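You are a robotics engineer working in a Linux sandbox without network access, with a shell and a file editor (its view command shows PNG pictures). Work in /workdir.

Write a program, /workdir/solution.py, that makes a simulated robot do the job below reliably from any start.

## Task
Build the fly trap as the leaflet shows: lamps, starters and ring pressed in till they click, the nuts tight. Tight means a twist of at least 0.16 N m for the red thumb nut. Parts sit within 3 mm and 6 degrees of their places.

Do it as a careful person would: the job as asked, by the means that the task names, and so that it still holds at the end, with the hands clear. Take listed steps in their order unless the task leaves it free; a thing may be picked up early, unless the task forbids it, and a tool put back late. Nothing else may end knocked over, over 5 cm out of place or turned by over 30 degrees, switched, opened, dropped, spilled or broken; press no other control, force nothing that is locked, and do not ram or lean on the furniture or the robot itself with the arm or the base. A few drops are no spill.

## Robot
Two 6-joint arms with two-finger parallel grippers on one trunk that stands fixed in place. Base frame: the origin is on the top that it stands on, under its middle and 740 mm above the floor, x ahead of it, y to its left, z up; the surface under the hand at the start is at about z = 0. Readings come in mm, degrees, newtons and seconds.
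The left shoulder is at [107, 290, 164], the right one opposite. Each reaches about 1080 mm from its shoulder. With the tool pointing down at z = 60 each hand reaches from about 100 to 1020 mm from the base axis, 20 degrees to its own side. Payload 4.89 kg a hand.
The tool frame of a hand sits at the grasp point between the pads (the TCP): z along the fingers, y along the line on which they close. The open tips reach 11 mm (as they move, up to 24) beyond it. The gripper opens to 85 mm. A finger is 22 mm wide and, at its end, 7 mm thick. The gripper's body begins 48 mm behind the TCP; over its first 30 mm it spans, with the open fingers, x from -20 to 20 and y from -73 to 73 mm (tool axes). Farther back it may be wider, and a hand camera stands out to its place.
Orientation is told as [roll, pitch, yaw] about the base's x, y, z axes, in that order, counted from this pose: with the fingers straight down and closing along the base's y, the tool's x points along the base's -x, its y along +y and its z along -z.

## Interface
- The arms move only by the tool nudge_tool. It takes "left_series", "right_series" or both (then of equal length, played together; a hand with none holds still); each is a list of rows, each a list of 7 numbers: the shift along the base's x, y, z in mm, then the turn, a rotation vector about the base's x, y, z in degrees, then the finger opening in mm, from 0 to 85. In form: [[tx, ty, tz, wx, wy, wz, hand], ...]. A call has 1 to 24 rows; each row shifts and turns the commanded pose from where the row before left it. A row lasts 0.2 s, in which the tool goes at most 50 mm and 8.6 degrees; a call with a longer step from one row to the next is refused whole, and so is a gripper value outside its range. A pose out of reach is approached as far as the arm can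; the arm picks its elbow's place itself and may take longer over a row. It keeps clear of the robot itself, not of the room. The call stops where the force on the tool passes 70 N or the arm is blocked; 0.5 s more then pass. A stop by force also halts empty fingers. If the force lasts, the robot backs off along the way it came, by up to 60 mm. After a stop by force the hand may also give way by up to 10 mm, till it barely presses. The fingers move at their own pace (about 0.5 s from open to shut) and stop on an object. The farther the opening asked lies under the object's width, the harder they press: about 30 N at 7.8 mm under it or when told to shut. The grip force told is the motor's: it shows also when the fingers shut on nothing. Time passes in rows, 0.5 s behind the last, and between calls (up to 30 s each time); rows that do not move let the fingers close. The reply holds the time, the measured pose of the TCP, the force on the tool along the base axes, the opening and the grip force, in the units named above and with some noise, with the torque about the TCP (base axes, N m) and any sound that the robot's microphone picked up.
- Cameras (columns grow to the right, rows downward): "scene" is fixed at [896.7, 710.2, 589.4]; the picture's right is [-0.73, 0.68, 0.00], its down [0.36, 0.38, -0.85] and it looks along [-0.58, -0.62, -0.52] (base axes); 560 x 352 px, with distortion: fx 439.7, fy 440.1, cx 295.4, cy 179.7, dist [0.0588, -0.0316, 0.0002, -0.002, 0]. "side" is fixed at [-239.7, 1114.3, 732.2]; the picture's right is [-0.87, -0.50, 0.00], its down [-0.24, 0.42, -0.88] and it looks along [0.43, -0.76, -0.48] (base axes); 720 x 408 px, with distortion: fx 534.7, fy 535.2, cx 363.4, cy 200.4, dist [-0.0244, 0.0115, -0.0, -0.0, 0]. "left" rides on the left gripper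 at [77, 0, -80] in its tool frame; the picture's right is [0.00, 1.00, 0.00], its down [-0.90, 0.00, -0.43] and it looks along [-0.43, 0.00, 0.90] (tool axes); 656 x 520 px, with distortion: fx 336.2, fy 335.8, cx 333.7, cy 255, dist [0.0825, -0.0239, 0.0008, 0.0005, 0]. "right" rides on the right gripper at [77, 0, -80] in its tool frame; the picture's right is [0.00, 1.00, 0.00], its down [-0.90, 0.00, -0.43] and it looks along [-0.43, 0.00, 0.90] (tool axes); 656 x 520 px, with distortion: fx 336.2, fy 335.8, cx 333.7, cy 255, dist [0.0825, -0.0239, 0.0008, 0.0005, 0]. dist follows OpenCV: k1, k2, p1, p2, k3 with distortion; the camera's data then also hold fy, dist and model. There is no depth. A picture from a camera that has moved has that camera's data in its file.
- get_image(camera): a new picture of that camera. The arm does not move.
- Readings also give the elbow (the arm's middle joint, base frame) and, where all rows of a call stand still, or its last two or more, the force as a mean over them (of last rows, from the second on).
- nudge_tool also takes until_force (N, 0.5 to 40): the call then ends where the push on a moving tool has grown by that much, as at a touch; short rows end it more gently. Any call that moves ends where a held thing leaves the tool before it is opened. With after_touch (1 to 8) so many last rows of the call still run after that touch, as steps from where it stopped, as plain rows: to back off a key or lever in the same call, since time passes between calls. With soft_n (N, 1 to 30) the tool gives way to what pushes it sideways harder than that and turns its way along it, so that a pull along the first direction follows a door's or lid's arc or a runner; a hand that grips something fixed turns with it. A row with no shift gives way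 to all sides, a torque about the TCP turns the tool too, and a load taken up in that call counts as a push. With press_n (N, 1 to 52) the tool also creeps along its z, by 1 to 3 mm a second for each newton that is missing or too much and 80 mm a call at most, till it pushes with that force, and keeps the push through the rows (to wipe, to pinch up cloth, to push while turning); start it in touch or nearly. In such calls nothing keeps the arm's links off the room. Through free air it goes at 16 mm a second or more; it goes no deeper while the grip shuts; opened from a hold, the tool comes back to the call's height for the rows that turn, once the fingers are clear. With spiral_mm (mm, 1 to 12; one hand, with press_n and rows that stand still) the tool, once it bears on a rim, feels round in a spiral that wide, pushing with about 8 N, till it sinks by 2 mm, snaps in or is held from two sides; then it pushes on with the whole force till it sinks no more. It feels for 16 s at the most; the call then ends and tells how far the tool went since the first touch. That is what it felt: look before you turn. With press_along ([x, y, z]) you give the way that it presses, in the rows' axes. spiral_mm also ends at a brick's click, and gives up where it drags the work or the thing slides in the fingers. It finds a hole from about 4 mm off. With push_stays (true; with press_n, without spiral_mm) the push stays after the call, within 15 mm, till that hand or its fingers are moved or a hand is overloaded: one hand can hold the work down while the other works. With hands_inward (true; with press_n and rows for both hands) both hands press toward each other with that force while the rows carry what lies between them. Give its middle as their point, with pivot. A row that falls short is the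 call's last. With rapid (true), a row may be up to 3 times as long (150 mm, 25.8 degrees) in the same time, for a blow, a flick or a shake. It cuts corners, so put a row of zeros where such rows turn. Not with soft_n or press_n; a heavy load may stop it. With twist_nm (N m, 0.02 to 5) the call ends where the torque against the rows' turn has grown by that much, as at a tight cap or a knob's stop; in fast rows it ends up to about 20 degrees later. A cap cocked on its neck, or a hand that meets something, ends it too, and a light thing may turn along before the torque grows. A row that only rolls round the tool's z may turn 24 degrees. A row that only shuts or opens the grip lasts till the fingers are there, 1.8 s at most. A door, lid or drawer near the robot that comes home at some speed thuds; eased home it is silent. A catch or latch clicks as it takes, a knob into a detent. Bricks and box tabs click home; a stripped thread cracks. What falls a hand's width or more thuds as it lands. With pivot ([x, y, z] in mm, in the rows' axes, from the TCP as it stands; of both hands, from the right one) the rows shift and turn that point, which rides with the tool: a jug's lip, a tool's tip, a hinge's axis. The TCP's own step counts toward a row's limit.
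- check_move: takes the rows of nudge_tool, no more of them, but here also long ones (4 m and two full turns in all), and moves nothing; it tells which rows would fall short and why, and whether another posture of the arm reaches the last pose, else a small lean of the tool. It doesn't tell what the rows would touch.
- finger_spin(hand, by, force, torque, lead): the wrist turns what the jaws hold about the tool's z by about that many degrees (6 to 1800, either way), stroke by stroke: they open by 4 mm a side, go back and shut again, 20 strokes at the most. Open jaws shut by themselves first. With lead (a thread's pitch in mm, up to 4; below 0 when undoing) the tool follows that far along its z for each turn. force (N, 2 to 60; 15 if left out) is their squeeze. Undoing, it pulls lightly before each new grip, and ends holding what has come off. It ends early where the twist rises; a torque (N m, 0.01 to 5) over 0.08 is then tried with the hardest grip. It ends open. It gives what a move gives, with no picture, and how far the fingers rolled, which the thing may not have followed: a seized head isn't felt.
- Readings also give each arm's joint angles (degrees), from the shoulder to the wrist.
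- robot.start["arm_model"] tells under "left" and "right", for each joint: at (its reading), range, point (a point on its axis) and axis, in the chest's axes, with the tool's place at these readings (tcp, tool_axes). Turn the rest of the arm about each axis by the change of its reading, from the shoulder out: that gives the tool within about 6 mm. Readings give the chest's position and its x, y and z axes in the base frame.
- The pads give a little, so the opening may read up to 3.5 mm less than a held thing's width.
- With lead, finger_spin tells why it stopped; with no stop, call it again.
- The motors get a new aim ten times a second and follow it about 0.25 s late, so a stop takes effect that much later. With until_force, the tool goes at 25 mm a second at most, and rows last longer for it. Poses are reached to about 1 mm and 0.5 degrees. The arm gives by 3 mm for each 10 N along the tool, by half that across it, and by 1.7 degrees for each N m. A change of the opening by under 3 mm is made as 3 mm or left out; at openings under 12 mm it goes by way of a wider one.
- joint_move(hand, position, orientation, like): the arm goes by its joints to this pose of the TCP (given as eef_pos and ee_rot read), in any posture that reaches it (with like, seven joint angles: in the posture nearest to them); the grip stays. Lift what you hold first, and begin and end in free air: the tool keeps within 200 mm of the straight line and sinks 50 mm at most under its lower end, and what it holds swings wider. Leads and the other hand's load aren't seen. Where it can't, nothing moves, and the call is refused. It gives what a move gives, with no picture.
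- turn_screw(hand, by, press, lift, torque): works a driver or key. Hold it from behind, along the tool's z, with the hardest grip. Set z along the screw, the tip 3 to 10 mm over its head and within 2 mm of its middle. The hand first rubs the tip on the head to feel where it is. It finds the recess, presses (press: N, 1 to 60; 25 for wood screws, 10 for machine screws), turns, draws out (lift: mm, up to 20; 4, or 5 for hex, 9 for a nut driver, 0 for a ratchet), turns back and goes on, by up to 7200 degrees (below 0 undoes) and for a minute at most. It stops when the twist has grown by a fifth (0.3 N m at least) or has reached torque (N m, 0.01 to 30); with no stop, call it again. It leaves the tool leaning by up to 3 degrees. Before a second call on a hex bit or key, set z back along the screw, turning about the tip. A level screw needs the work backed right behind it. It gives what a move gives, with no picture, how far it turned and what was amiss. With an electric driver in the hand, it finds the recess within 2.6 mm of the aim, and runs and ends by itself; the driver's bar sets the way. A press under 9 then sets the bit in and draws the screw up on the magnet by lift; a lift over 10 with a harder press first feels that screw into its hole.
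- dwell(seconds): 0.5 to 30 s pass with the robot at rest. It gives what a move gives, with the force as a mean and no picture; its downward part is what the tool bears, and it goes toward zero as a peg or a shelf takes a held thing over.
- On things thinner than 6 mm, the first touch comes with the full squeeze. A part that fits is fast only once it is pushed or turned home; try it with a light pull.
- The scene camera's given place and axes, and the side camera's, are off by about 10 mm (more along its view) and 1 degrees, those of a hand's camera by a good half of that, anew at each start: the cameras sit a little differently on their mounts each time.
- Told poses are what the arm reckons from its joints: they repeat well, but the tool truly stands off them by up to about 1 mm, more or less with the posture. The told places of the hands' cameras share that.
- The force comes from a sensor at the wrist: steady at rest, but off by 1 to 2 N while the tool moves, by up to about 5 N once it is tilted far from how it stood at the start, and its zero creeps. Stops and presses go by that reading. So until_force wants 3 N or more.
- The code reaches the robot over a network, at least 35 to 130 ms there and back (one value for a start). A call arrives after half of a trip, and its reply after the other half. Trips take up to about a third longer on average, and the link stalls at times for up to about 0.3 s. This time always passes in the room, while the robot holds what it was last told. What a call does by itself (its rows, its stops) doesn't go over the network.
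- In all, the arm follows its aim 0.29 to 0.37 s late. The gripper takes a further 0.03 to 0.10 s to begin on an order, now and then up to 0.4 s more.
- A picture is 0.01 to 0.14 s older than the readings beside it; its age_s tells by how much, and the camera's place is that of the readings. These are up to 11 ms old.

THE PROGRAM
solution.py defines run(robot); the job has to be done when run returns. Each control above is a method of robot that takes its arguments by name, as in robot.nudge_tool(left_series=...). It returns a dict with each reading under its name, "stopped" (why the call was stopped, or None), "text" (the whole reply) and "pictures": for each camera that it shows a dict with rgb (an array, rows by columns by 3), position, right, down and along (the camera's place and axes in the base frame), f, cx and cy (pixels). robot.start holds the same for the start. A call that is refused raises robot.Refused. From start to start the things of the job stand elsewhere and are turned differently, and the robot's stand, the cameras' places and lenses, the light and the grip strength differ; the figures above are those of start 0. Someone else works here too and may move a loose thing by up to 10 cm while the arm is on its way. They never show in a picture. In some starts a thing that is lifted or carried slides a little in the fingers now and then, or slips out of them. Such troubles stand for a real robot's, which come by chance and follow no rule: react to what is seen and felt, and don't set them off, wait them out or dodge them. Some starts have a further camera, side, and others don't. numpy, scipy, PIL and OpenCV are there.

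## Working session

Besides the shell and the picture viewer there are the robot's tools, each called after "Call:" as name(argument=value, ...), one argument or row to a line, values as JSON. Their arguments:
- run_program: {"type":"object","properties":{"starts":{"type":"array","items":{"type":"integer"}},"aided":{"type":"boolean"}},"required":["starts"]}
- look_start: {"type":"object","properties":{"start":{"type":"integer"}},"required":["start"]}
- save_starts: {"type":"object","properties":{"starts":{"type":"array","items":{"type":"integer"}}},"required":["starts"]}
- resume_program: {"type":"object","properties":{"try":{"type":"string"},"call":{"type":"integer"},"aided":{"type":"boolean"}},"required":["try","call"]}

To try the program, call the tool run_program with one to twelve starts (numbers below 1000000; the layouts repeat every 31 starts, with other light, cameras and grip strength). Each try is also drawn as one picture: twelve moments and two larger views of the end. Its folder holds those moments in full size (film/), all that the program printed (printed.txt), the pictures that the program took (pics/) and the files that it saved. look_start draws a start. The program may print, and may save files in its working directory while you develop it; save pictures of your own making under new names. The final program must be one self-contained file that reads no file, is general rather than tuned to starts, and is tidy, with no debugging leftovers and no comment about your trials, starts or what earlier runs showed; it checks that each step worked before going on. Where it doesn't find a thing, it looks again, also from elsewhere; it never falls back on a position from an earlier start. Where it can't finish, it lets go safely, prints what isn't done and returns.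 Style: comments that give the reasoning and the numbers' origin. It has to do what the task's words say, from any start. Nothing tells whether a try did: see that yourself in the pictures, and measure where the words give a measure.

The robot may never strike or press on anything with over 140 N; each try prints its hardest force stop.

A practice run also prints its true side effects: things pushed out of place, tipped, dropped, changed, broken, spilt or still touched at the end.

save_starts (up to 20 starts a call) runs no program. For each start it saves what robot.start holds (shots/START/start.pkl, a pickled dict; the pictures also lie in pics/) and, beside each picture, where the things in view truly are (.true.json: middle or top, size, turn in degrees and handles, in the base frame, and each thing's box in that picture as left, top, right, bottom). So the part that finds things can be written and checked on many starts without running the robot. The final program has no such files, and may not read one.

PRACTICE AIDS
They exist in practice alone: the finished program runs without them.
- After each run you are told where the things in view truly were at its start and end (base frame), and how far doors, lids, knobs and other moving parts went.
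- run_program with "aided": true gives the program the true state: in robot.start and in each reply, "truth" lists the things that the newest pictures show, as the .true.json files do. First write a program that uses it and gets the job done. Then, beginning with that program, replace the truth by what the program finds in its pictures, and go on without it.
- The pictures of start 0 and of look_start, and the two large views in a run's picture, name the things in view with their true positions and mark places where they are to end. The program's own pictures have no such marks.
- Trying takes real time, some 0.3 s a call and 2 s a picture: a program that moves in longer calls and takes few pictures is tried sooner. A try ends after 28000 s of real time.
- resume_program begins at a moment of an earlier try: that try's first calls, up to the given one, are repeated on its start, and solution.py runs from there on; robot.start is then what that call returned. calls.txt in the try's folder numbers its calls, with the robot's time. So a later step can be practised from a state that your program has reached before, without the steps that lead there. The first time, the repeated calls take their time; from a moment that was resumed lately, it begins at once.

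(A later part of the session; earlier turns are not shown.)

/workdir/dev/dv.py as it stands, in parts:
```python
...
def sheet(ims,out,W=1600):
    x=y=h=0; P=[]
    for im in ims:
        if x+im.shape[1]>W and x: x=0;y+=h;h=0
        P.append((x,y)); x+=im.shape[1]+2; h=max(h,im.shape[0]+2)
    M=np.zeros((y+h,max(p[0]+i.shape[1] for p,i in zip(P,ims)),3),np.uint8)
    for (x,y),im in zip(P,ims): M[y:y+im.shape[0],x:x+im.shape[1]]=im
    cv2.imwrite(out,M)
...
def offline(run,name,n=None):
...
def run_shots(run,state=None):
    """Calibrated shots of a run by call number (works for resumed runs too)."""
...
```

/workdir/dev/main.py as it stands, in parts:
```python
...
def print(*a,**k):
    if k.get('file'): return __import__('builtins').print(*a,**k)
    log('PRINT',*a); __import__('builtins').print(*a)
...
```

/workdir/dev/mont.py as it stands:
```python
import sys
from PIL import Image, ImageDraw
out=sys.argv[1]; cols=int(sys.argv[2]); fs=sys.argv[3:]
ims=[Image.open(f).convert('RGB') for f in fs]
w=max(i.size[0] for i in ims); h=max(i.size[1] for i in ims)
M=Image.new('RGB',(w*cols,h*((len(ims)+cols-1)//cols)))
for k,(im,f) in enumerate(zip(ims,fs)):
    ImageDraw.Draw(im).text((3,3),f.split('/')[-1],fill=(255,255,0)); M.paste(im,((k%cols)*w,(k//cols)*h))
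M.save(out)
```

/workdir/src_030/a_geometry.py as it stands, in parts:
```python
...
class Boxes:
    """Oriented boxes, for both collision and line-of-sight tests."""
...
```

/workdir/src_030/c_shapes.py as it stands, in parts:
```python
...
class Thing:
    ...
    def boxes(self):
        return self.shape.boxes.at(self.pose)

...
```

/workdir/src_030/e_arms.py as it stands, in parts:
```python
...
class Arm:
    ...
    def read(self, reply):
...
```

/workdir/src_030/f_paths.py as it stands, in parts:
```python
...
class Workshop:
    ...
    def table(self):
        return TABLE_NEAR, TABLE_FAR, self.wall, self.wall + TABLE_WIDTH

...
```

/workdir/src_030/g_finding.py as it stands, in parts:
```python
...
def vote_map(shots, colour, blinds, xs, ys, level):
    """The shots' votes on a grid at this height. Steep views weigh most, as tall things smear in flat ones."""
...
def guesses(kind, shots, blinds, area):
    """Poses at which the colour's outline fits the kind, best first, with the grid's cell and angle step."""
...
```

```bash
cd /workdir && cat dev/hook.py; for s in 42 35 34; do echo == $s; awk '/SEAT 19 ring/{f=1} f' runs/030_start$s/log.txt | grep -v "STATE\|stop on\|heard\|twist" | head -40 | cut -c1-220; done
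```

```text
# ---- development hook (not part of the final program) ----
import pickle as _pk, time as _tm, traceback as _tb, os as _os
np.set_printoptions(precision=2,suppress=True,linewidth=170)
class Rec:
    """Wraps the robot: counts calls and records replies."""
    def __init__(s,robot,n=0):
        s._r=robot; s.start=robot.start; s.Refused=robot.Refused; s.n=n; s.t=robot.start['time']; s.f=open('calls.pkl','wb'); s.last={k:v for k,v in robot.start.items() if k not in ('pictures','truth')}
        _pk.dump(('start',{}, {k:v for k,v in robot.start.items() if k!='pictures'}),s.f)
    def __getattr__(s,name):
        if name.startswith('__'): raise AttributeError(name)
        fn=getattr(s._r,name)
        def call(**kw):
            s.n+=1
            r=fn(**kw); s.t=r.get('time',s.t); q=dict(r)
            if r.get('pictures'):
                q['pictures']={c:{k:v for k,v in p.items() if k!='rgb'} for c,p in r['pictures'].items()}
                for c,p in r['pictures'].items(): cv2.imwrite(f'c{s.n:04d}_{c}.png',p['rgb'][...,::-1])
            if 'left_eef_pos' in q: s.last={k:v for k,v in q.items() if k not in ('pictures','truth')}
            _pk.dump((name,kw,q),s.f); s.f.flush()
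            return r
        return call
    def __getstate__(s): return {}
REC=None
def log(*a):
    print(f'[{REC.n} {REC.t:.0f}s]',*a,flush=True)
_LOG=None
def log(*a):
    global _LOG
    _LOG=_LOG or open('log.txt','w')
    print(f'[{REC.n} {REC.t:.0f}s c{_tm.process_time():.0f}]',*a,file=_LOG,flush=True)
_look=Arm.look
SHOTS=[]
def _look2(self):
    s=_look(self); s.n=REC.n
    SHOTS.append((REC.n,self.name,s.tool,s.opening,s.robot.middles,s.robot.halves,s.robot.axes))
    _pk.dump(SHOTS,open('shots.pkl','wb')); return s
Arm.look=_look2
_fit=Fit.__init__
def _fit2(self,jobs,sigma,sweep=None,start=None):
    _fit(self,jobs,sigma,sweep,start)
    if VERBOSE: log('   fit',[getattr(j[0],'n',None) for j in jobs],np.array(self.shares),self.count,self.values)
VERBOSE=True
Fit.__init__=_fit2
def save_state(shop,name):
    for a in shop.arms: a.robot=None
    st=dict(n=REC.n,reply=REC.last,wall=shop.wall,things=[dict(kind=t.kind,pose=t.pose,rested=t.rested,support=shop.things.index(t.support) if t.support in shop.things else None) for t in shop.things],
            arms=[dict(fix=a.camera_fix,asked=a.asked,grip=a.grip,held=shop.things.index(a.held) if a.held else None,hold=getattr(a,'hold',None).__dict__ if a.held else None) for a in shop.arms])
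    for a in shop.arms: a.robot=REC
    _pk.dump(st,open(f'state_{name}.pkl','wb')); log('STATE',name,REC.n)
def load_state(robot,path):
    global REC
    st=_pk.load(open('/workdir/runs/'+path,'rb')); REC=Rec(robot,st['n']); shop=Workshop(REC); shop.wall=st['wall']; shop.unseen=Boxes()
    for d in st['things']:
        t=Thing(d['kind'],d['pose']); t.__dict__.update(d); shop.things.append(t)
    shop.base=[t for t in shop.things if t.kind=='base'][0]
    for t in shop.things: t.support=shop.base if getattr(t,'on_base',None) is not None else None if t.support is None else shop.things[t.support]
    for a,d in zip(shop.arms,st['arms']):
        a.camera_fix,a.asked,a.grip=d['fix'],d['asked'],d['grip']
        if d['held'] is not None: a.held=shop.things[d['held']]; a.hold=Hold.__new__(Hold); a.hold.__dict__.update(d['hold'])
    return shop
def _overlay(fit):
    ims={}
    for t in fit.trace(2.0):
        s=t.shot; at,w=t.edges(1.3); k=id(s)
        if k not in ims: ims[k]=cv2.resize(np.clip(s.rgb**0.7*130,0,255).astype(np.uint8)[...,::-1],None,fx=1.5,fy=1.5,interpolation=cv2.INTER_CUBIC)
        for p,o,ww in zip(t.start,at,w):
            q=((p+0.5)*1.5-0.5)*8; cv2.circle(ims[k],(int(q[0]),int(q[1])),7,(0,255,0) if abs(o)<1 and ww>0.25 else (0,0,255),-1,cv2.LINE_AA,3)
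    return np.hstack(list(ims.values()))
import sys as _sys
def _fit2(self,jobs,sigma,sweep=None,start=None):
    _fit(self,jobs,sigma,sweep,start)
    f=_sys._getframe(1); who=f.f_code.co_name; up=f.f_back.f_code.co_name
    if up in ('find','<genexpr>') or who=='calibrate' or not VERBOSE: return
    log('   ',who,'<',up,sorted({getattr(j[0],'n',0) for j in jobs}),np.array(self.shares),self.count,self.values[:6],round(self.evidence))
    if self.count: cv2.imwrite(f'f{REC.n:04d}_{who}_{getattr(jobs[0][0],"n",0)}.jpg',_overlay(self))
Fit.__init__=_fit2
_call=Arm.call
_SKIP=('time','left_','right_','chest','left joints','right joints','head pan','stops so far')
def _call2(self,control,**kw):
    r=_call(self,control,**kw)
    extra=[l for l in r['text'].split('\n') if l and not l.startswith(_SKIP)]
    extra=[l.replace("the force on the tool changed by as much as was asked; the commanded pose now lies on the row's line, as far along as the tool got",'touch') for l in extra]
    extra=[l[:70] for l in extra]
    if control=='finger_spin': extra+=[r.get('fingers rolled'),self.torque[2],self.tool[2,3]]
    if extra and not (len(extra)==1 and str(extra[0]).endswith('touch')): log('  >',self.name,control,extra)
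    return r
Arm.call=_call2
def rel(shop,arm):
    p=inv(shop.base.pose)@arm.tool@arm.grip
    return np.r_[p[:3,3],Rotation.from_matrix(p[:3,:3]).as_rotvec(degrees=True)]
def guarded(fn):
    def run(robot):
        try: fn(robot)
        except Exception: log(_tb.format_exc()[-700:])
    return run
def of(shop,kind): return [t for t in shop.things if t.kind==kind and t.support is not shop.base]
def F(shop,arm): return shop.base.pose[:3,:3].T@arm.force
def say(shop,arm,tag=''): log(tag,rel(shop,arm),'F',F(shop,arm),'T',arm.torque,'op',arm.opening)
def probe(shop,arm,way,force=3,pace=0.5,back=True,tag='probe'):
    start=arm.aim; d=shop.base.pose[:3,:3]@np.array(way,float)
    hit=arm.feel(frame(d)@arm.aim,force,pace); arm.nudge(np.zeros((3,6))); say(shop,arm,f'{tag} {way} hit={hit}')
    if back: arm.glide(start,4)
    return hit
def truth(cam,*names):
    r=REC.get_image(camera=cam.name if hasattr(cam,'name') else cam)
    for t in r.get('truth',[]):
        if any(n in t['name'] for n in names): log('   TRUE',[v for k,v in t.items() if 'box' not in k])
def traced(name,after=None):
    fn=globals()[name]
    def wrapper(*a,**k):
        r=fn(*a,**k)
        if after: after(r,*a)
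        return r
    globals()[name]=wrapper
traced('advance',lambda r,shop,arm,seat,to,force,pace: r is not False and r is not np.False_ and log(f'   stop on way to {to:.0f}: out {still_out(shop,arm,seat):.1f}',rel(shop,arm),'F',F(shop,arm)))
traced('hover',lambda r,shop,arm,seat: log('  hover',arm.name,'watched',r[1],rel(shop,arm)))
traced('pick',lambda arm,shop,thing,*a: log('  picked',arm.name,arm.opening,'cost',round(arm.hold.cost,1),'F',arm.force))
def sides(shop,arm,d=3):
    for w in ((d,0,0),(-d,0,0),(0,d,0),(0,-d,0)): probe(shop,arm,w,3,0.4)
def curve(shop,arm,n,step=1.0,limit=40):
    for k in range(n):
        arm.sounds=''; arm.nudge([np.r_[0,0,-step,0,0,0]]+[np.zeros(6)]*2); say(shop,arm,'curve')
        if arm.force[2]>limit: break
== 42
[880 2000s c91] SEAT 19 ring build_in real 4881
[952 2106s c95]     fit_resting < look_again [952] [0.77] 100 [-0.    0.4   0.03 -0.01 -0.01 -0.01] 34
[956 2112s c95]   picked right 10.0 cost 0.0 F [ 0.5 -1.7  0.8]
[965 2124s c96]     fit_held < measure_grip [963, 965] [0.67 0.39] 145 [-0.19  0.02 -1.35  0.   -0.53 -0.  ] 16
[965 2124s c97] build_in:2326 / wrapper:2518 / hand_over:1755 / measure_grip:1738
[965 2124s c97] PRINT ring: the ring has turned in the fingers
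[974 2144s c97]   set down right [197.8 179.9  79.1]
[978 2151s c97]     fit_resting < look_again [978] [0.89] 105 [-0.19  0.55 -0.1   0.   -0.   -0.57] 46
[982 2158s c97]   picked right 10.0 cost 0.0 F [ 0.9 -0.8  0.5]
[992 2175s c98]     fit_held < measure_grip [990, 992] [0.94 0.7 ] 286 [ 0.05 -0.18  0.41  0.01  0.88 -0.06] 124
[992 2175s c99]     fit_resting < hand_over [992] [0.75] 112 [-1.02  0.41  0.44 -0.1   0.46  0.27] 41
[997 2184s c99]   handed to left 6.8
[1005 2200s c99]   hover left watched True [ -0.69   0.6  210.79   0.16   0.45   0.01]
[1009 2203s c99]     fit_trap < place_trap [1007] [0.   0.97 0.   0.   0.   0.  ] 265 [ 0.37  0.12 -0.42  0.07  0.01 -0.08] 128
[1009 2203s c99]     fit_trap < sight [1009] [0.96 0.99 0.35 0.85 0.   0.  ] 347 [ 0.1   0.33 -0.27  0.01 -0.34  0.17] 166
[1009 2203s c99]     fit_held < measure_grip [1007, 1009] [0.82 1.  ] 22 [-1.39  0.07  0.81 -0.   -0.25 -0.  ] 12
[1014 2207s c100]     fit_trap < place_trap [1012] [0.   0.98 0.   0.   0.   0.  ] 242 [ 0.47  0.89  0.   -0.02 -0.02  0.01] 116
[1014 2207s c100]     fit_trap < sight [1014] [0.97 0.98 0.44 0.88 0.   0.  ] 330 [-0.32 -0.57 -0.23  0.02 -0.34  0.17] 155
[1014 2207s c100]     fit_held < measure_grip [1012, 1014] [0.27 0.25] 38 [ 3.68  0.    2.17 -0.    0.85 -0.  ] -3
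[1014 2207s c100] build_in:2327 / put_in:2045 / line_up:1839 / measure_grip:1738
[1014 2207s c100] PRINT ring: the ring has turned in the fingers
[1015 2209s c101] build_in:2319 / wrapper:2518 / set_down:2118
[1015 2209s c101] PRINT ring: there is no spot to set the ring down
[1015 2209s c101] build_in:2319 / wrapper:2518 / set_down:2118
[1015 2209s c101] PRINT ring: there is no spot to set the ring down
[1015 2209s c101] build_in:2319 / wrapper:2518 / set_down:2118
[1015 2209s c101] PRINT ring: there is no spot to set the ring down
[1015 2209s c101] build_in:2319 / wrapper:2518 / set_down:2118
[1015 2209s c101] PRINT ring: there is no spot to set the ring down
[1015 2209s c102] build_in:2319 / wrapper:2518 / set_down:2118
[1015 2209s c102] PRINT ring: there is no spot to set the ring down
[1015 2209s c102] build_in:2319 / wrapper:2518 / set_down:2118
[1015 2209s c102] PRINT ring: there is no spot to set the ring down
[1015 2209s c102] build_in:2319 / wrapper:2518 / set_down:2118
[1015 2209s c102] PRINT ring: there is no spot to set the ring down
[1015 2209s c103] build_in:2319 / wrapper:2518 / set_down:2118
[1015 2209s c103] PRINT ring: there is no spot to set the ring down
[1015 2209s c103] build_in:2319 / wrapper:2518 / set_down:2118
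[1015 2209s c103] PRINT ring: there is no spot to set the ring down
[1015 2209s c103] build_in:2319 / wrapper:2518 / set_down:2118
== 35
[793 1851s c86] SEAT 19 ring build_in real 4527
[847 1931s c89]     fit_resting < look_again [847] [0.91] 109 [-0.46 -0.37  0.01  0.   -0.   -0.01] 53
[851 1937s c89]   picked right 33.9 cost 0.0 F [-0.2 -0.4 -0.7]
[857 1950s c90]   set down right [261.8 313.7  74.7]
[857 1950s c90] build_in:2324 / take:2291
[857 1950s c90] PRINT ring: the ring had to be moved first
[862 1953s c90]     fit_resting < look_again [862] [0.93] 111 [ 0.31 -0.55  0.06 -0.   -0.    0.21] 56
[866 1960s c90]   picked right 9.8 cost 1.0 F [-1.4 -0.2 -1.3]
[876 1977s c90]     fit_held < measure_grip [874, 876] [0.6  0.44] 248 [ 0.26 -0.04 -0.18 -0.    1.73  0.  ] 56
[876 1977s c91]     fit_resting < hand_over [876] [0.41] 71 [ 0.11  0.06 -0.04  0.18 -0.12 -0.13] 6
[881 1986s c91]   handed to left 6.6
[887 2002s c91]   hover left watched True [  0.24  -0.36 210.81   0.26   0.09  -0.17]
[891 2004s c91]     fit_trap < place_trap [889] [0.   0.98 0.   0.   0.   0.  ] 215 [-0.45  0.35  0.38  0.05 -0.01 -0.04] 115
[891 2004s c92]     fit_trap < sight [891] [0.96 0.96 0.77 0.41 0.   0.  ] 343 [ 0.74 -0.17  0.    0.02 -0.32  0.18] 156
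[891 2004s c92]     fit_held < measure_grip [889, 891] [0.8 1. ] 17 [-0.02  0.02  0.04 -0.    0.02 -0.  ] 10
[896 2009s c92]     fit_trap < place_trap [894] [0.   0.95 0.   0.   0.   0.  ] 206 [ 0.06  0.64 -0.05 -0.    0.02  0.01] 104
[896 2009s c92]     fit_trap < sight [896] [0.96 0.96 0.81 0.37 0.   0.  ] 326 [ 0.6  -0.82 -0.07  0.01 -0.37  0.17] 145
[896 2009s c92]     fit_held < measure_grip [894, 896] [0.2 1. ] 9 [ 0.43 -0.01 -0.14  0.    0.1   0.  ] 2
[896 2009s c93] build_in:2327 / put_in:2045 / line_up:1839 / measure_grip:1738
[896 2009s c93] PRINT ring: the ring has turned in the fingers
[897 2011s c93] build_in:2319 / wrapper:2518 / set_down:2118
[897 2011s c93] PRINT ring: there is no spot to set the ring down
[897 2011s c94] build_in:2319 / wrapper:2518 / set_down:2118
[897 2011s c94] PRINT ring: there is no spot to set the ring down
[897 2011s c94] build_in:2319 / wrapper:2518 / set_down:2118
[897 2011s c94] PRINT ring: there is no spot to set the ring down
[897 2011s c95] build_in:2319 / wrapper:2518 / set_down:2118
[897 2011s c95] PRINT ring: there is no spot to set the ring down
[897 2011s c95] build_in:2319 / wrapper:2518 / set_down:2118
[897 2011s c95] PRINT ring: there is no spot to set the ring down
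[897 2011s c95] build_in:2319 / wrapper:2518 / set_down:2118
[897 2011s c95] PRINT ring: there is no spot to set the ring down
[897 2011s c96] build_in:2319 / wrapper:2518 / set_down:2118
[897 2011s c96] PRINT ring: there is no spot to set the ring down
[897 2011s c96] build_in:2319 / wrapper:2518 / set_down:2118
[897 2011s c96] PRINT ring: there is no spot to set the ring down
[897 2011s c97] build_in:2319 / wrapper:2518 / set_down:2118
[897 2011s c97] PRINT ring: there is no spot to set the ring down
[897 2011s c97] build_in:2319 / wrapper:2518 / set_down:2118
[897 2011s c97] PRINT ring: there is no spot to set the ring down
== 34
[830 1877s c94] SEAT 19 ring build_in real 4432
[890 1956s c94]     fit_resting < look_again [890] [0.9] 100 [-0.08  0.88  0.01 -0.   -0.01  0.6 ] 39
[894 1962s c94]   picked left 10.0 cost 0.0 F [ 0.3 -0.3  0.4]
[906 1978s c95]     fit_held < measure_grip [904, 906] [0.67 0.56] 142 [ 0.85  0.02 -0.73 -0.    0.03  0.  ] 32
[906 1978s c95]     fit_resting < hand_over [906] [0.57] 108 [ 0.07 -0.07  0.09  0.02 -0.25  0.2 ] 23
[911 1986s c95]   handed to right 6.8
[916 1995s c95]   hover right watched True [   0.13   -0.55  211.38    0.23    0.2  -179.89]
[920 1997s c96]     fit_trap < place_trap [918] [0.   0.96 0.   0.   0.   0.  ] 224 [-0.67 -0.21  0.03  0.1  -0.01  0.11] 121
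[920 1997s c96]     fit_trap < sight [920] [0.94 0.94 0.26 0.85 0.   0.  ] 343 [ 1.58  0.68 -0.35 -0.05 -0.42 -0.08] 136
[920 1997s c96]     fit_held < measure_grip [918, 920] [1. 1.] 14 [ 0.09 -0.02 -0.6   0.   -0.24 -0.  ] 8
[925 2001s c96]     fit_trap < place_trap [923] [0.   0.96 0.   0.   0.   0.  ] 215 [-0.04  0.3  -0.04  0.05 -0.03  0.02] 111
[925 2001s c96]     fit_trap < sight [925] [0.94 0.94 0.15 0.77 0.   0.  ] 326 [ 1.7   0.41 -0.35 -0.08 -0.41 -0.13] 126
[925 2001s c96]     fit_held < measure_grip [923, 925] [0.17 0.14] 19 [ 2.32  0.01  1.22 -0.    0.48  0.  ] -3
[925 2001s c97] build_in:2327 / put_in:2045 / line_up:1839 / measure_grip:1738
[925 2001s c97] PRINT ring: the ring has turned in the fingers
[930 2008s c97]   hover right watched True [  0.04   0.05 211.03   0.46  -0.2  179.93]
[934 2010s c97]     fit_trap < place_trap [932] [0.   0.96 0.   0.   0.   0.  ] 260 [ 0.08 -0.04 -0.    0.01 -0.04 -0.02] 129
[934 2010s c98]     fit_trap < sight [934] [0.87 0.97 0.15 0.65 0.   0.  ] 343 [ 1.24  0.25 -0.6  -0.03 -0.36  0.  ] 133
[934 2010s c98]     fit_held < measure_grip [932, 934] [1.   0.33] 23 [-2.78 -0.   -1.78  0.   -0.58 -0.  ] 6
[939 2016s c99]     fit_trap < place_trap [937] [0.   0.98 0.   0.   0.   0.  ] 233 [ 0.04 -0.98  0.24 -0.02  0.02  0.02] 119
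[939 2016s c99]     fit_trap < sight [939] [0.92 0.98 0.33 0.62 0.   0.  ] 320 [ 1.17  1.17 -0.79 -0.04 -0.34 -0.  ] 124
[939 2016s c99]     fit_held < measure_grip [937, 939] [0.56 0.33] 28 [ 3.85 -0.02  1.43  0.    0.73 -0.  ] 5
[968 2057s c100] build_in:2327 / put_in:2046 / slide_home:1968
[968 2057s c100] PRINT ring: the ring does not go in
[973 2064s c100]   hover right watched True [ -0.     0.22 211.23  -0.12  -0.14 179.96]
[977 2066s c101]     fit_trap < place_trap [975] [0.   0.96 0.   0.   0.   0.  ] 261 [ 0.07  0.69 -0.1   0.01 -0.02 -0.02] 135
[977 2066s c101]     fit_trap < sight [977] [0.94 0.89 0.33 0.96 0.   0.  ] 390 [ 1.    0.92 -0.45  0.08 -0.35 -0.15] 160
[977 2066s c101]     fit_held < measure_grip [975, 977] [1.   0.15] 44 [-3.28  0.   -2.44 -0.   -0.8   0.  ] 2
[977 2066s c102] build_in:2327 / put_in:2045 / line_up:1839 / measure_grip:1738
[977 2066s c102] PRINT ring: the ring has turned in the fingers
[983 2074s c102]   hover right watched True [ -0.1   -0.11 210.93   0.23  -0.35 179.89]
[987 2077s c103]     fit_trap < place_trap [985] [0.   0.95 0.   0.   0.   0.  ] 225 [ 0.13  0.28 -0.23 -0.01 -0.01 -0.02] 114
[987 2077s c103]     fit_trap < sight [987] [0.94 0.93 0.33 0.   0.9  0.75] 395 [ 0.48 -0.03 -0.3  -0.05  0.02 -0.08] 167
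[987 2077s c103]     fit_held < measure_grip [985, 987] [0.   0.85] 17 [-0.45 -0.   -0.4   0.   -0.14  0.  ] 5
[992 2082s c104]     fit_trap < place_trap [990] [0.   0.96 0.   0.   0.   0.  ] 216 [-0.38 -0.12  0.26 -0.01 -0.02  0.01] 105
[992 2082s c104]     fit_trap < sight [992] [0.98 0.91 0.39 0.   0.91 0.8 ] 360 [ 0.89  0.13 -0.39 -0.04  0.02 -0.07] 151
[992 2082s c104]     fit_held < measure_grip [990, 992] [0.   0.92] 14 [ 0.09 -0.   -0.37  0.   -0.01  0.  ] 5
[992 2082s c105] build_in:2327 / put_in:2045 / line_up:1839 / measure_grip:1738
[992 2082s c105] PRINT ring: the ring has turned in the fingers
[999 2099s c105]   hover right watched True [  -0.03    0.51  210.55    0.49   -0.21 -179.88]
```

```bash
cd /workdir && python dev/mont.py /tmp/m.png 1 runs/030_start42/f1009_fit_held_1007.jpg runs/030_start42/f1014_fit_held_1012.jpg && python -c "
from PIL import Image
im=Image.open('/tmp/m.png'); print(im.size)"
```

```text
(1968, 1560)
```

View /tmp/m.png

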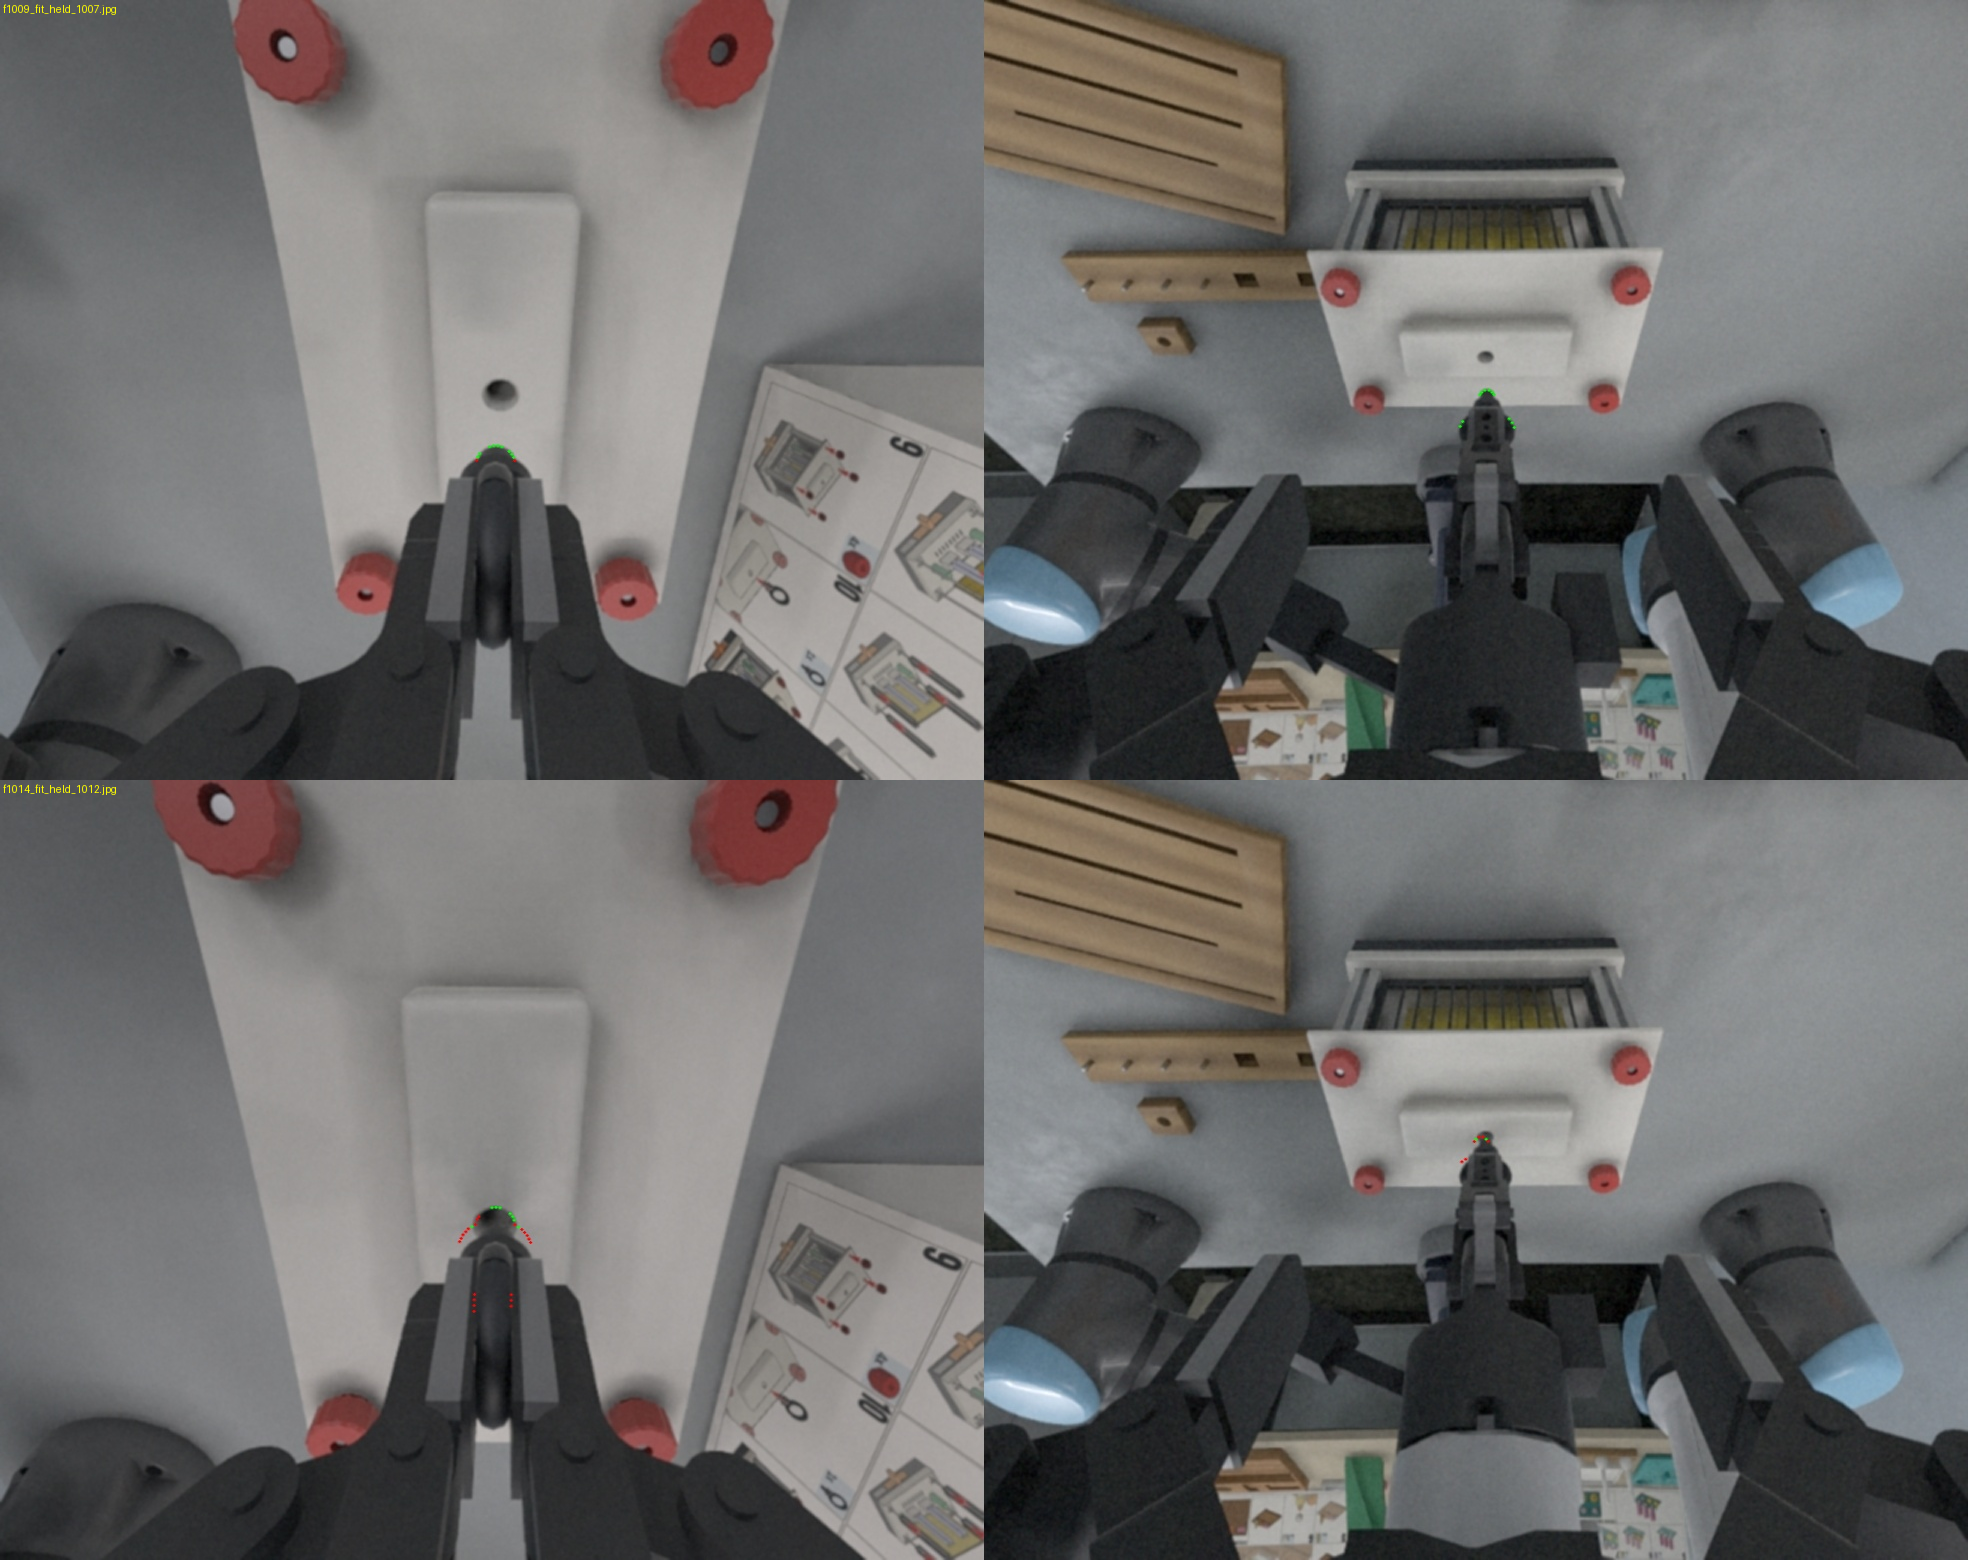

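```bash
cd /workdir && ls runs/030_start32 | head -60 | tr '\n' ' '; grep -v "fit_\|STATE\|stop on\|heard\|twist" runs/030_start32/log.txt | head -24 | cut -c1-200; cat dev/replay.py; ls shots | head -40 | tr '\n' ' '
```

```text
c0006_left.png c0010_left.png c0014_left.png c0018_left.png c0024_left.png c0028_left.png c0032_left.png c0036_left.png c0040_left.png c0046_right.png c0050_right.png c0054_right.png c0058_right.png c0062_right.png c0066_right.png c0070_left.png c0074_right.png c0078_left.png c0082_right.png c0086_left.png c0092_right.png c0098_left.png c0102_left.png c0106_right.png c0110_left.png c0116_right.png c0123_left.png c0134_left.png c0136_right.png c0139_left.png c0141_right.png c0149_left.png c0151_right.png c0158_right.png c0169_right.png c0171_left.png c0185_left.png c0187_right.png c0190_left.png c0192_right.png c0200_left.png c0202_right.png c0208_left.png c0222_left.png c0224_right.png c0237_right.png c0239_left.png c0242_right.png c0244_left.png c0252_right.png c0254_left.png c0263_right.png c0269_left.png c0274_left.png c0285_left.png c0287_right.png c0301_right.png c0303_left.png c0306_right.png c0308_left.png [116 139s c24] wall -694.0 base [375.05 -50.11  -0.48] 0.01930239052121165
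[116 139s c24]    roof [ 450. -336.   11.]
[116 139s c24]    easel [ 647. -323.  130.]
[116 139s c24]    panel board [459. 237.  11.]
[116 139s c24]    post board [332. 204.   9.]
[116 139s c24]    tray [208. -54.  10.]
[116 139s c24]    lamp [232. 153.   8.]
[116 139s c24]    lamp [521.   9.   8.]
[116 139s c24]    starter [127. 306.  10.]
[116 139s c24]    starter [665. 101.  10.]
[116 139s c24]    nut [ 208. -334.    7.]
[116 139s c24]    nut [ 288. -439.    7.]
[116 139s c24]    nut [ 327. -336.    7.]
[116 139s c24]    nut [ 203. -248.    8.]
[116 139s c24]    block [255. 295.  10.]
[116 139s c24] SEAT 0 tray build_in real 347
[127 156s c25]   picked left 14.1 cost 0.0 F [-0.3  0.4 -0.1]
[132 166s c25]   hover left watched True [-120.01    0.29   41.5    -0.1     0.11    0.18]
[151 191s c26]   seat out -0.7
[151 191s c26] SEAT 0 tray put_back real 441
[151 191s c26] SEAT 1 lamp build_in real 441
[162 211s c27]   picked right 35.9 cost 0.0 F [ 0.3  0.  -0.6]
[176 234s c29]   handed to left 11.8
[183 246s c29]   hover left watched True [-7.6  26.64 78.94 -0.17  0.01  0.09]
"""Replays a recorded run with the code that made it and dumps test cases: python dev/replay.py SRC RUN..."""
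import sys,glob
_src=open('/workdir/dev/dv.py').read().replace("'/workdir/src/*.py'",repr(f'/workdir/{sys.argv[1]}/*.py'))
exec(_src)
class Replay:
    class Refused(Exception): pass
    def __init__(s,run):
        s.run='/workdir/runs/'+run; s.C=calls(s.run); s.n=0; s.start=s.C[0][2]
    def __getattr__(s,name):
        def call(**kw):
            s.n+=1; nm,k,r=s.C[s.n]
            assert nm==name,(s.n,nm,name)
            r=dict(r)
            if r.get('pictures'):
                r['pictures']={c:dict(p,rgb=cv2.imread(f'{s.run}/c{s.n:04d}_{c}.png')[...,::-1].copy()) for c,p in r['pictures'].items()}
            return r
        return call
_look=Arm.look
def _l(self):
    s=_look(self); s.n=self.robot.n; return s
Arm.look=_l
def ref(s): return dict(n=s.n,eye=s.eye.copy(),robot=(s.robot.middles,s.robot.halves,s.robot.axes),tool=s.tool,opening=s.opening,truth=R.C[s.n][2].get('truth'))
def world(shop): return [dict(kind=t.kind,pose=t.pose.copy(),support=shop.things.index(t.support) if t.support in shop.things else None) for t in shop.things]
_mg=measure_grip
def measure_grip(shop,arm,shots):
    c=dict(what='grip',caller=sys._getframe(1).f_code.co_name,things=world(shop),k=shop.things.index(arm.held),grip=arm.grip.copy(),hold=dict(arm.hold.__dict__),tool=arm.tool.copy(),arm=arm.name,opening=arm.opening,shots=[ref(s) for s in shots]); OUT.append(c)
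    try: _mg(shop,arm,shots)
    finally: c['after']=arm.grip.copy()
_la=look_again
def look_again(shop,thing,shot,*a):
    c=dict(what='look',caller=sys._getframe(1).f_code.co_name,things=world(shop),k=shop.things.index(thing),shots=[ref(shot)]); OUT.append(c)
    c['ok']=_la(shop,thing,shot,*a); c['after']=thing.pose.copy(); return c['ok']
def tighten(shop,arm): return True
_las=look_at_seat
def look_at_seat(shop,arm,thing,seat,*a): return _las(shop,arm,thing,seat,*a)-7*(seat.kind=='nut')
os.makedirs('/workdir/cases',exist_ok=True)
for r in sys.argv[2:]:
    R=Replay(r); OUT=[]
    try: run(R)
    except Exception as e: print('ERR',repr(e)[:200])
    print(r,R.n,len(R.C),len(OUT),flush=True)
    pickle.dump(OUT,open(f'/workdir/cases/{r}.pkl','wb'))
0 1 10 11 12 13 14 15 2 3 4 5 6 7 8 9 
```

```bash
cd /workdir && python dev/mont.py /tmp/m.png 3 runs/030_start32/c0070_left.png runs/030_start32/c0074_right.png runs/030_start32/c0078_left.png runs/030_start32/c0086_left.png runs/030_start32/c0092_right.png runs/030_start32/c0110_left.png; cat dev/cases.py
```

```text
exec(open('/workdir/dev/dv.py').read())
import types
NAMES={'post':'post','card':'card','wide grille':'wide grille','narrow grille':'narrow grille','roof':'roof','tray':'tray','lamp':'blue lamp','starter':'starter','nut':'nut'}
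_C={}
def cases(what,kinds=None,runs=None):
    for f in sorted(glob.glob('/workdir/cases/*.pkl')):
        run=os.path.basename(f)[:-4]
        if runs and run not in runs: continue
        for c in pickle.load(open(f,'rb')):
            c['kind']=c['things'][c['k']]['kind']; c['run']=run; c['n']=c['shots'][0]['n']
            if c['what']==what and (not kinds or c['kind'] in kinds): yield c
def setup(c):
    run='/workdir/runs/'+c['run']
    if run not in _C: _C.clear(); _C[run]=calls(run)
    C=_C[run]; shots=[]
    for r in c['shots']:
        s=Shot(picture(run,r['n'],C)[1],r['eye'],r['tool'],r['opening']); s.robot=Boxes(*r['robot']); s.n=r['n']; shots.append(s)
    shop=Workshop(Fake(C[0][2])); shop.unseen=Boxes(); shop.things=[Thing(d['kind'],d['pose']) for d in c['things']]; shop.base=shop.things[0]
    for t,d in zip(shop.things,c['things']): t.support=None if d['support'] is None else shop.things[d['support']]
    thing=shop.things[c['k']]; arm=None
    if c['what']=='grip':
        arm=getattr(shop,c['arm']); arm.held,arm.grip,arm.tool,arm.opening=thing,c['grip'],c['tool'],c['opening']; arm.hold=Hold.__new__(Hold); arm.hold.__dict__.update(c['hold'])
    return shop,thing,arm,shots
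def error(c,pose):
    m=Thing(c['kind'],pose).middle()
    T=[t for s in c['shots'] for t in s['truth'] or [] if NAMES.get(c['kind'],'??') in t['name'] and 'centre' in t]
    if not T: return None,None
    t=min(T,key=lambda t:norm(t['centre']-m)); e=m-t['centre']
    return (e,t) if norm(e)<45 else (None,None)
```

View /tmp/m.png

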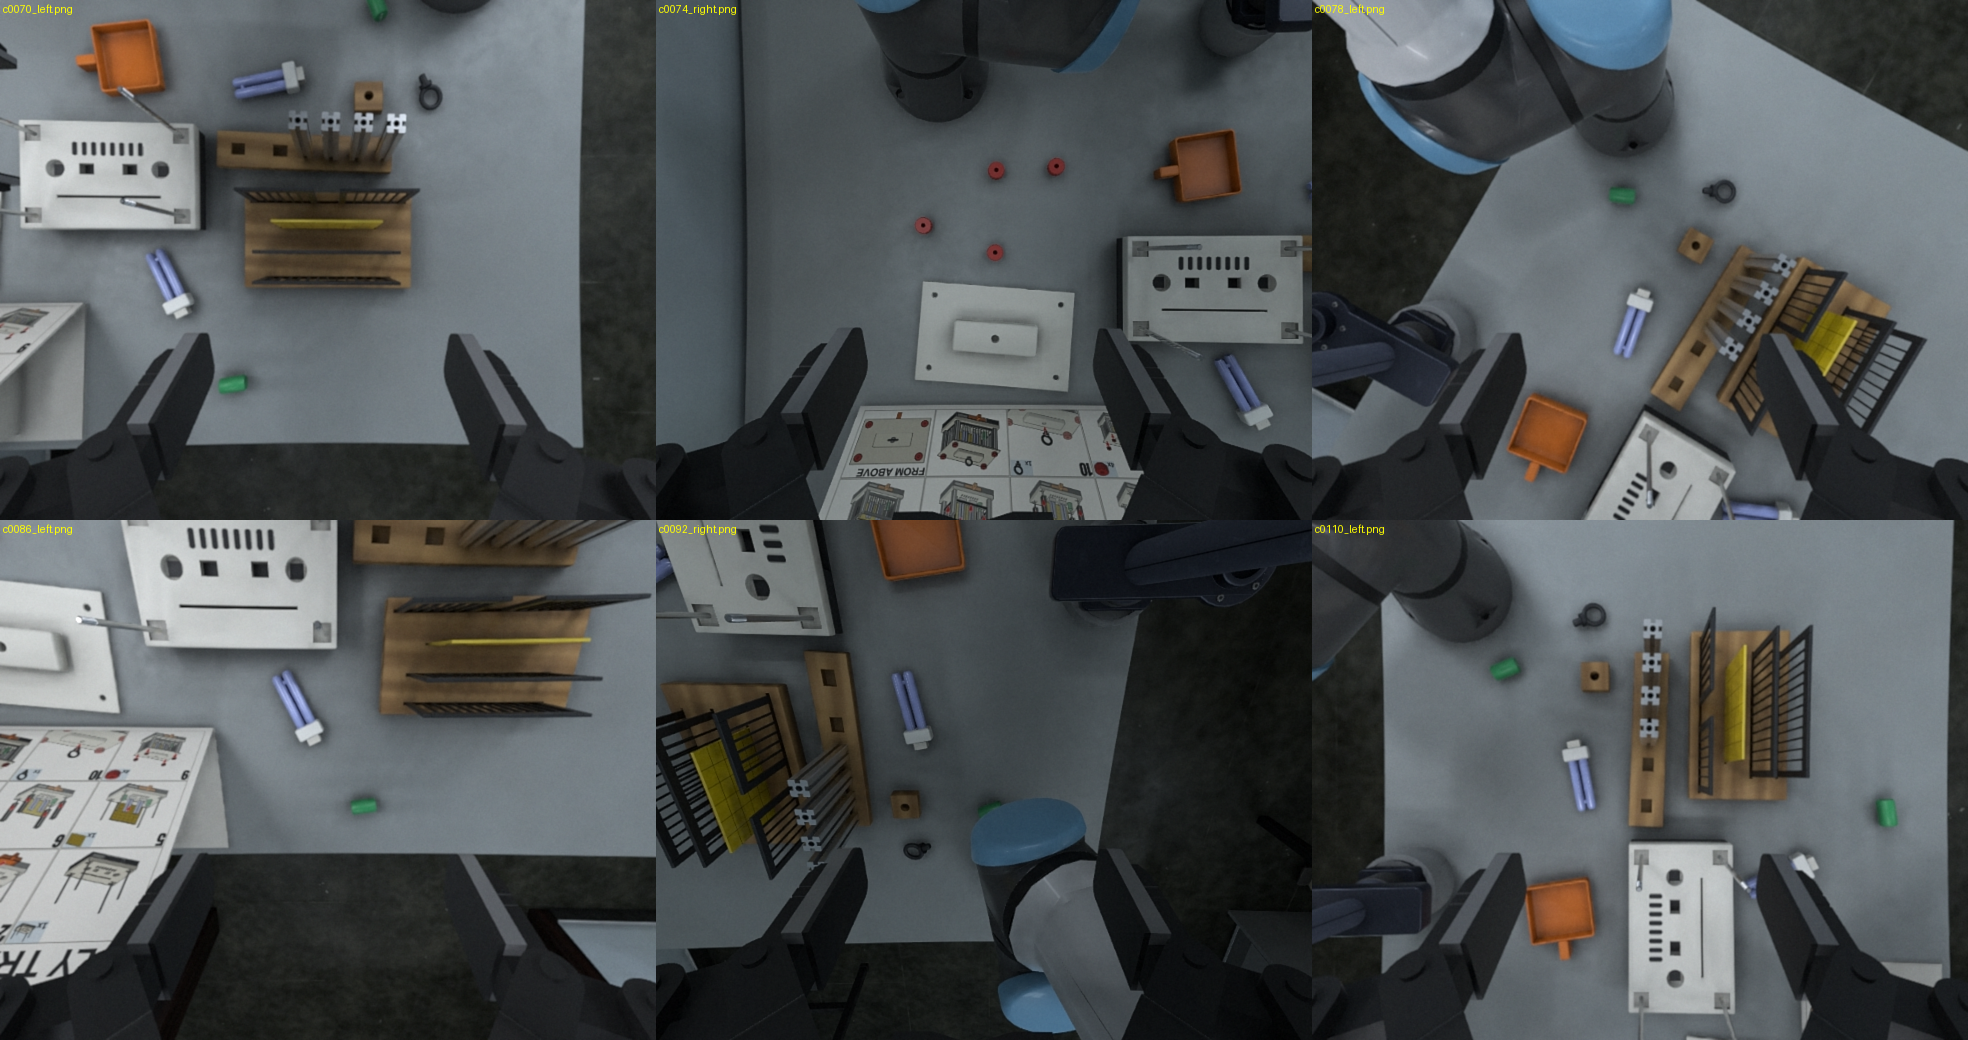

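```bash
cd /workdir && cat > /tmp/t.py <<'E'
exec(open('dev/dv.py').read())
run='030_start32'
S=run_shots(run); shop=offline(run,'before0')
shots=[S[n] for n in S.numbers if n<=116]
known=shop.things; blinds=sum((t.boxes() for t in known),Boxes())
G=guesses('ring',shots,blinds,shop.table())
for g in G[:20]: print(round(g[0],2),g[1][:3,3],g[2],g[3])
xs,ys=np.arange(200,320,1.5),np.arange(330,450,1.5)
ims=[]
for s in shots+[None]:
    v=vote_map([s] if s else shots,'dark',blinds,xs,ys,8)
    if abs(v).max()>0: 
        im=cv2.resize(((v+1)*127).astype(np.uint8),None,fx=3,fy=3); im=np.dstack([im]*3); cv2.putText(im,str(s.n if s else 'all'),(3,12),0,0.5,(0,255,0)); ims.append(im)
sheet(ims,'/tmp/m.png',1500)
E
python /tmp/t.py
```

```text
0.57 [-47.69  17.61  12.38] 1.544799025409625 9.0
0.55 [  23.61 -350.28   12.38] 1.544799025409625 9.0
0.55 [-49.23 -40.01  12.38] 1.544799025409625 9.0
```

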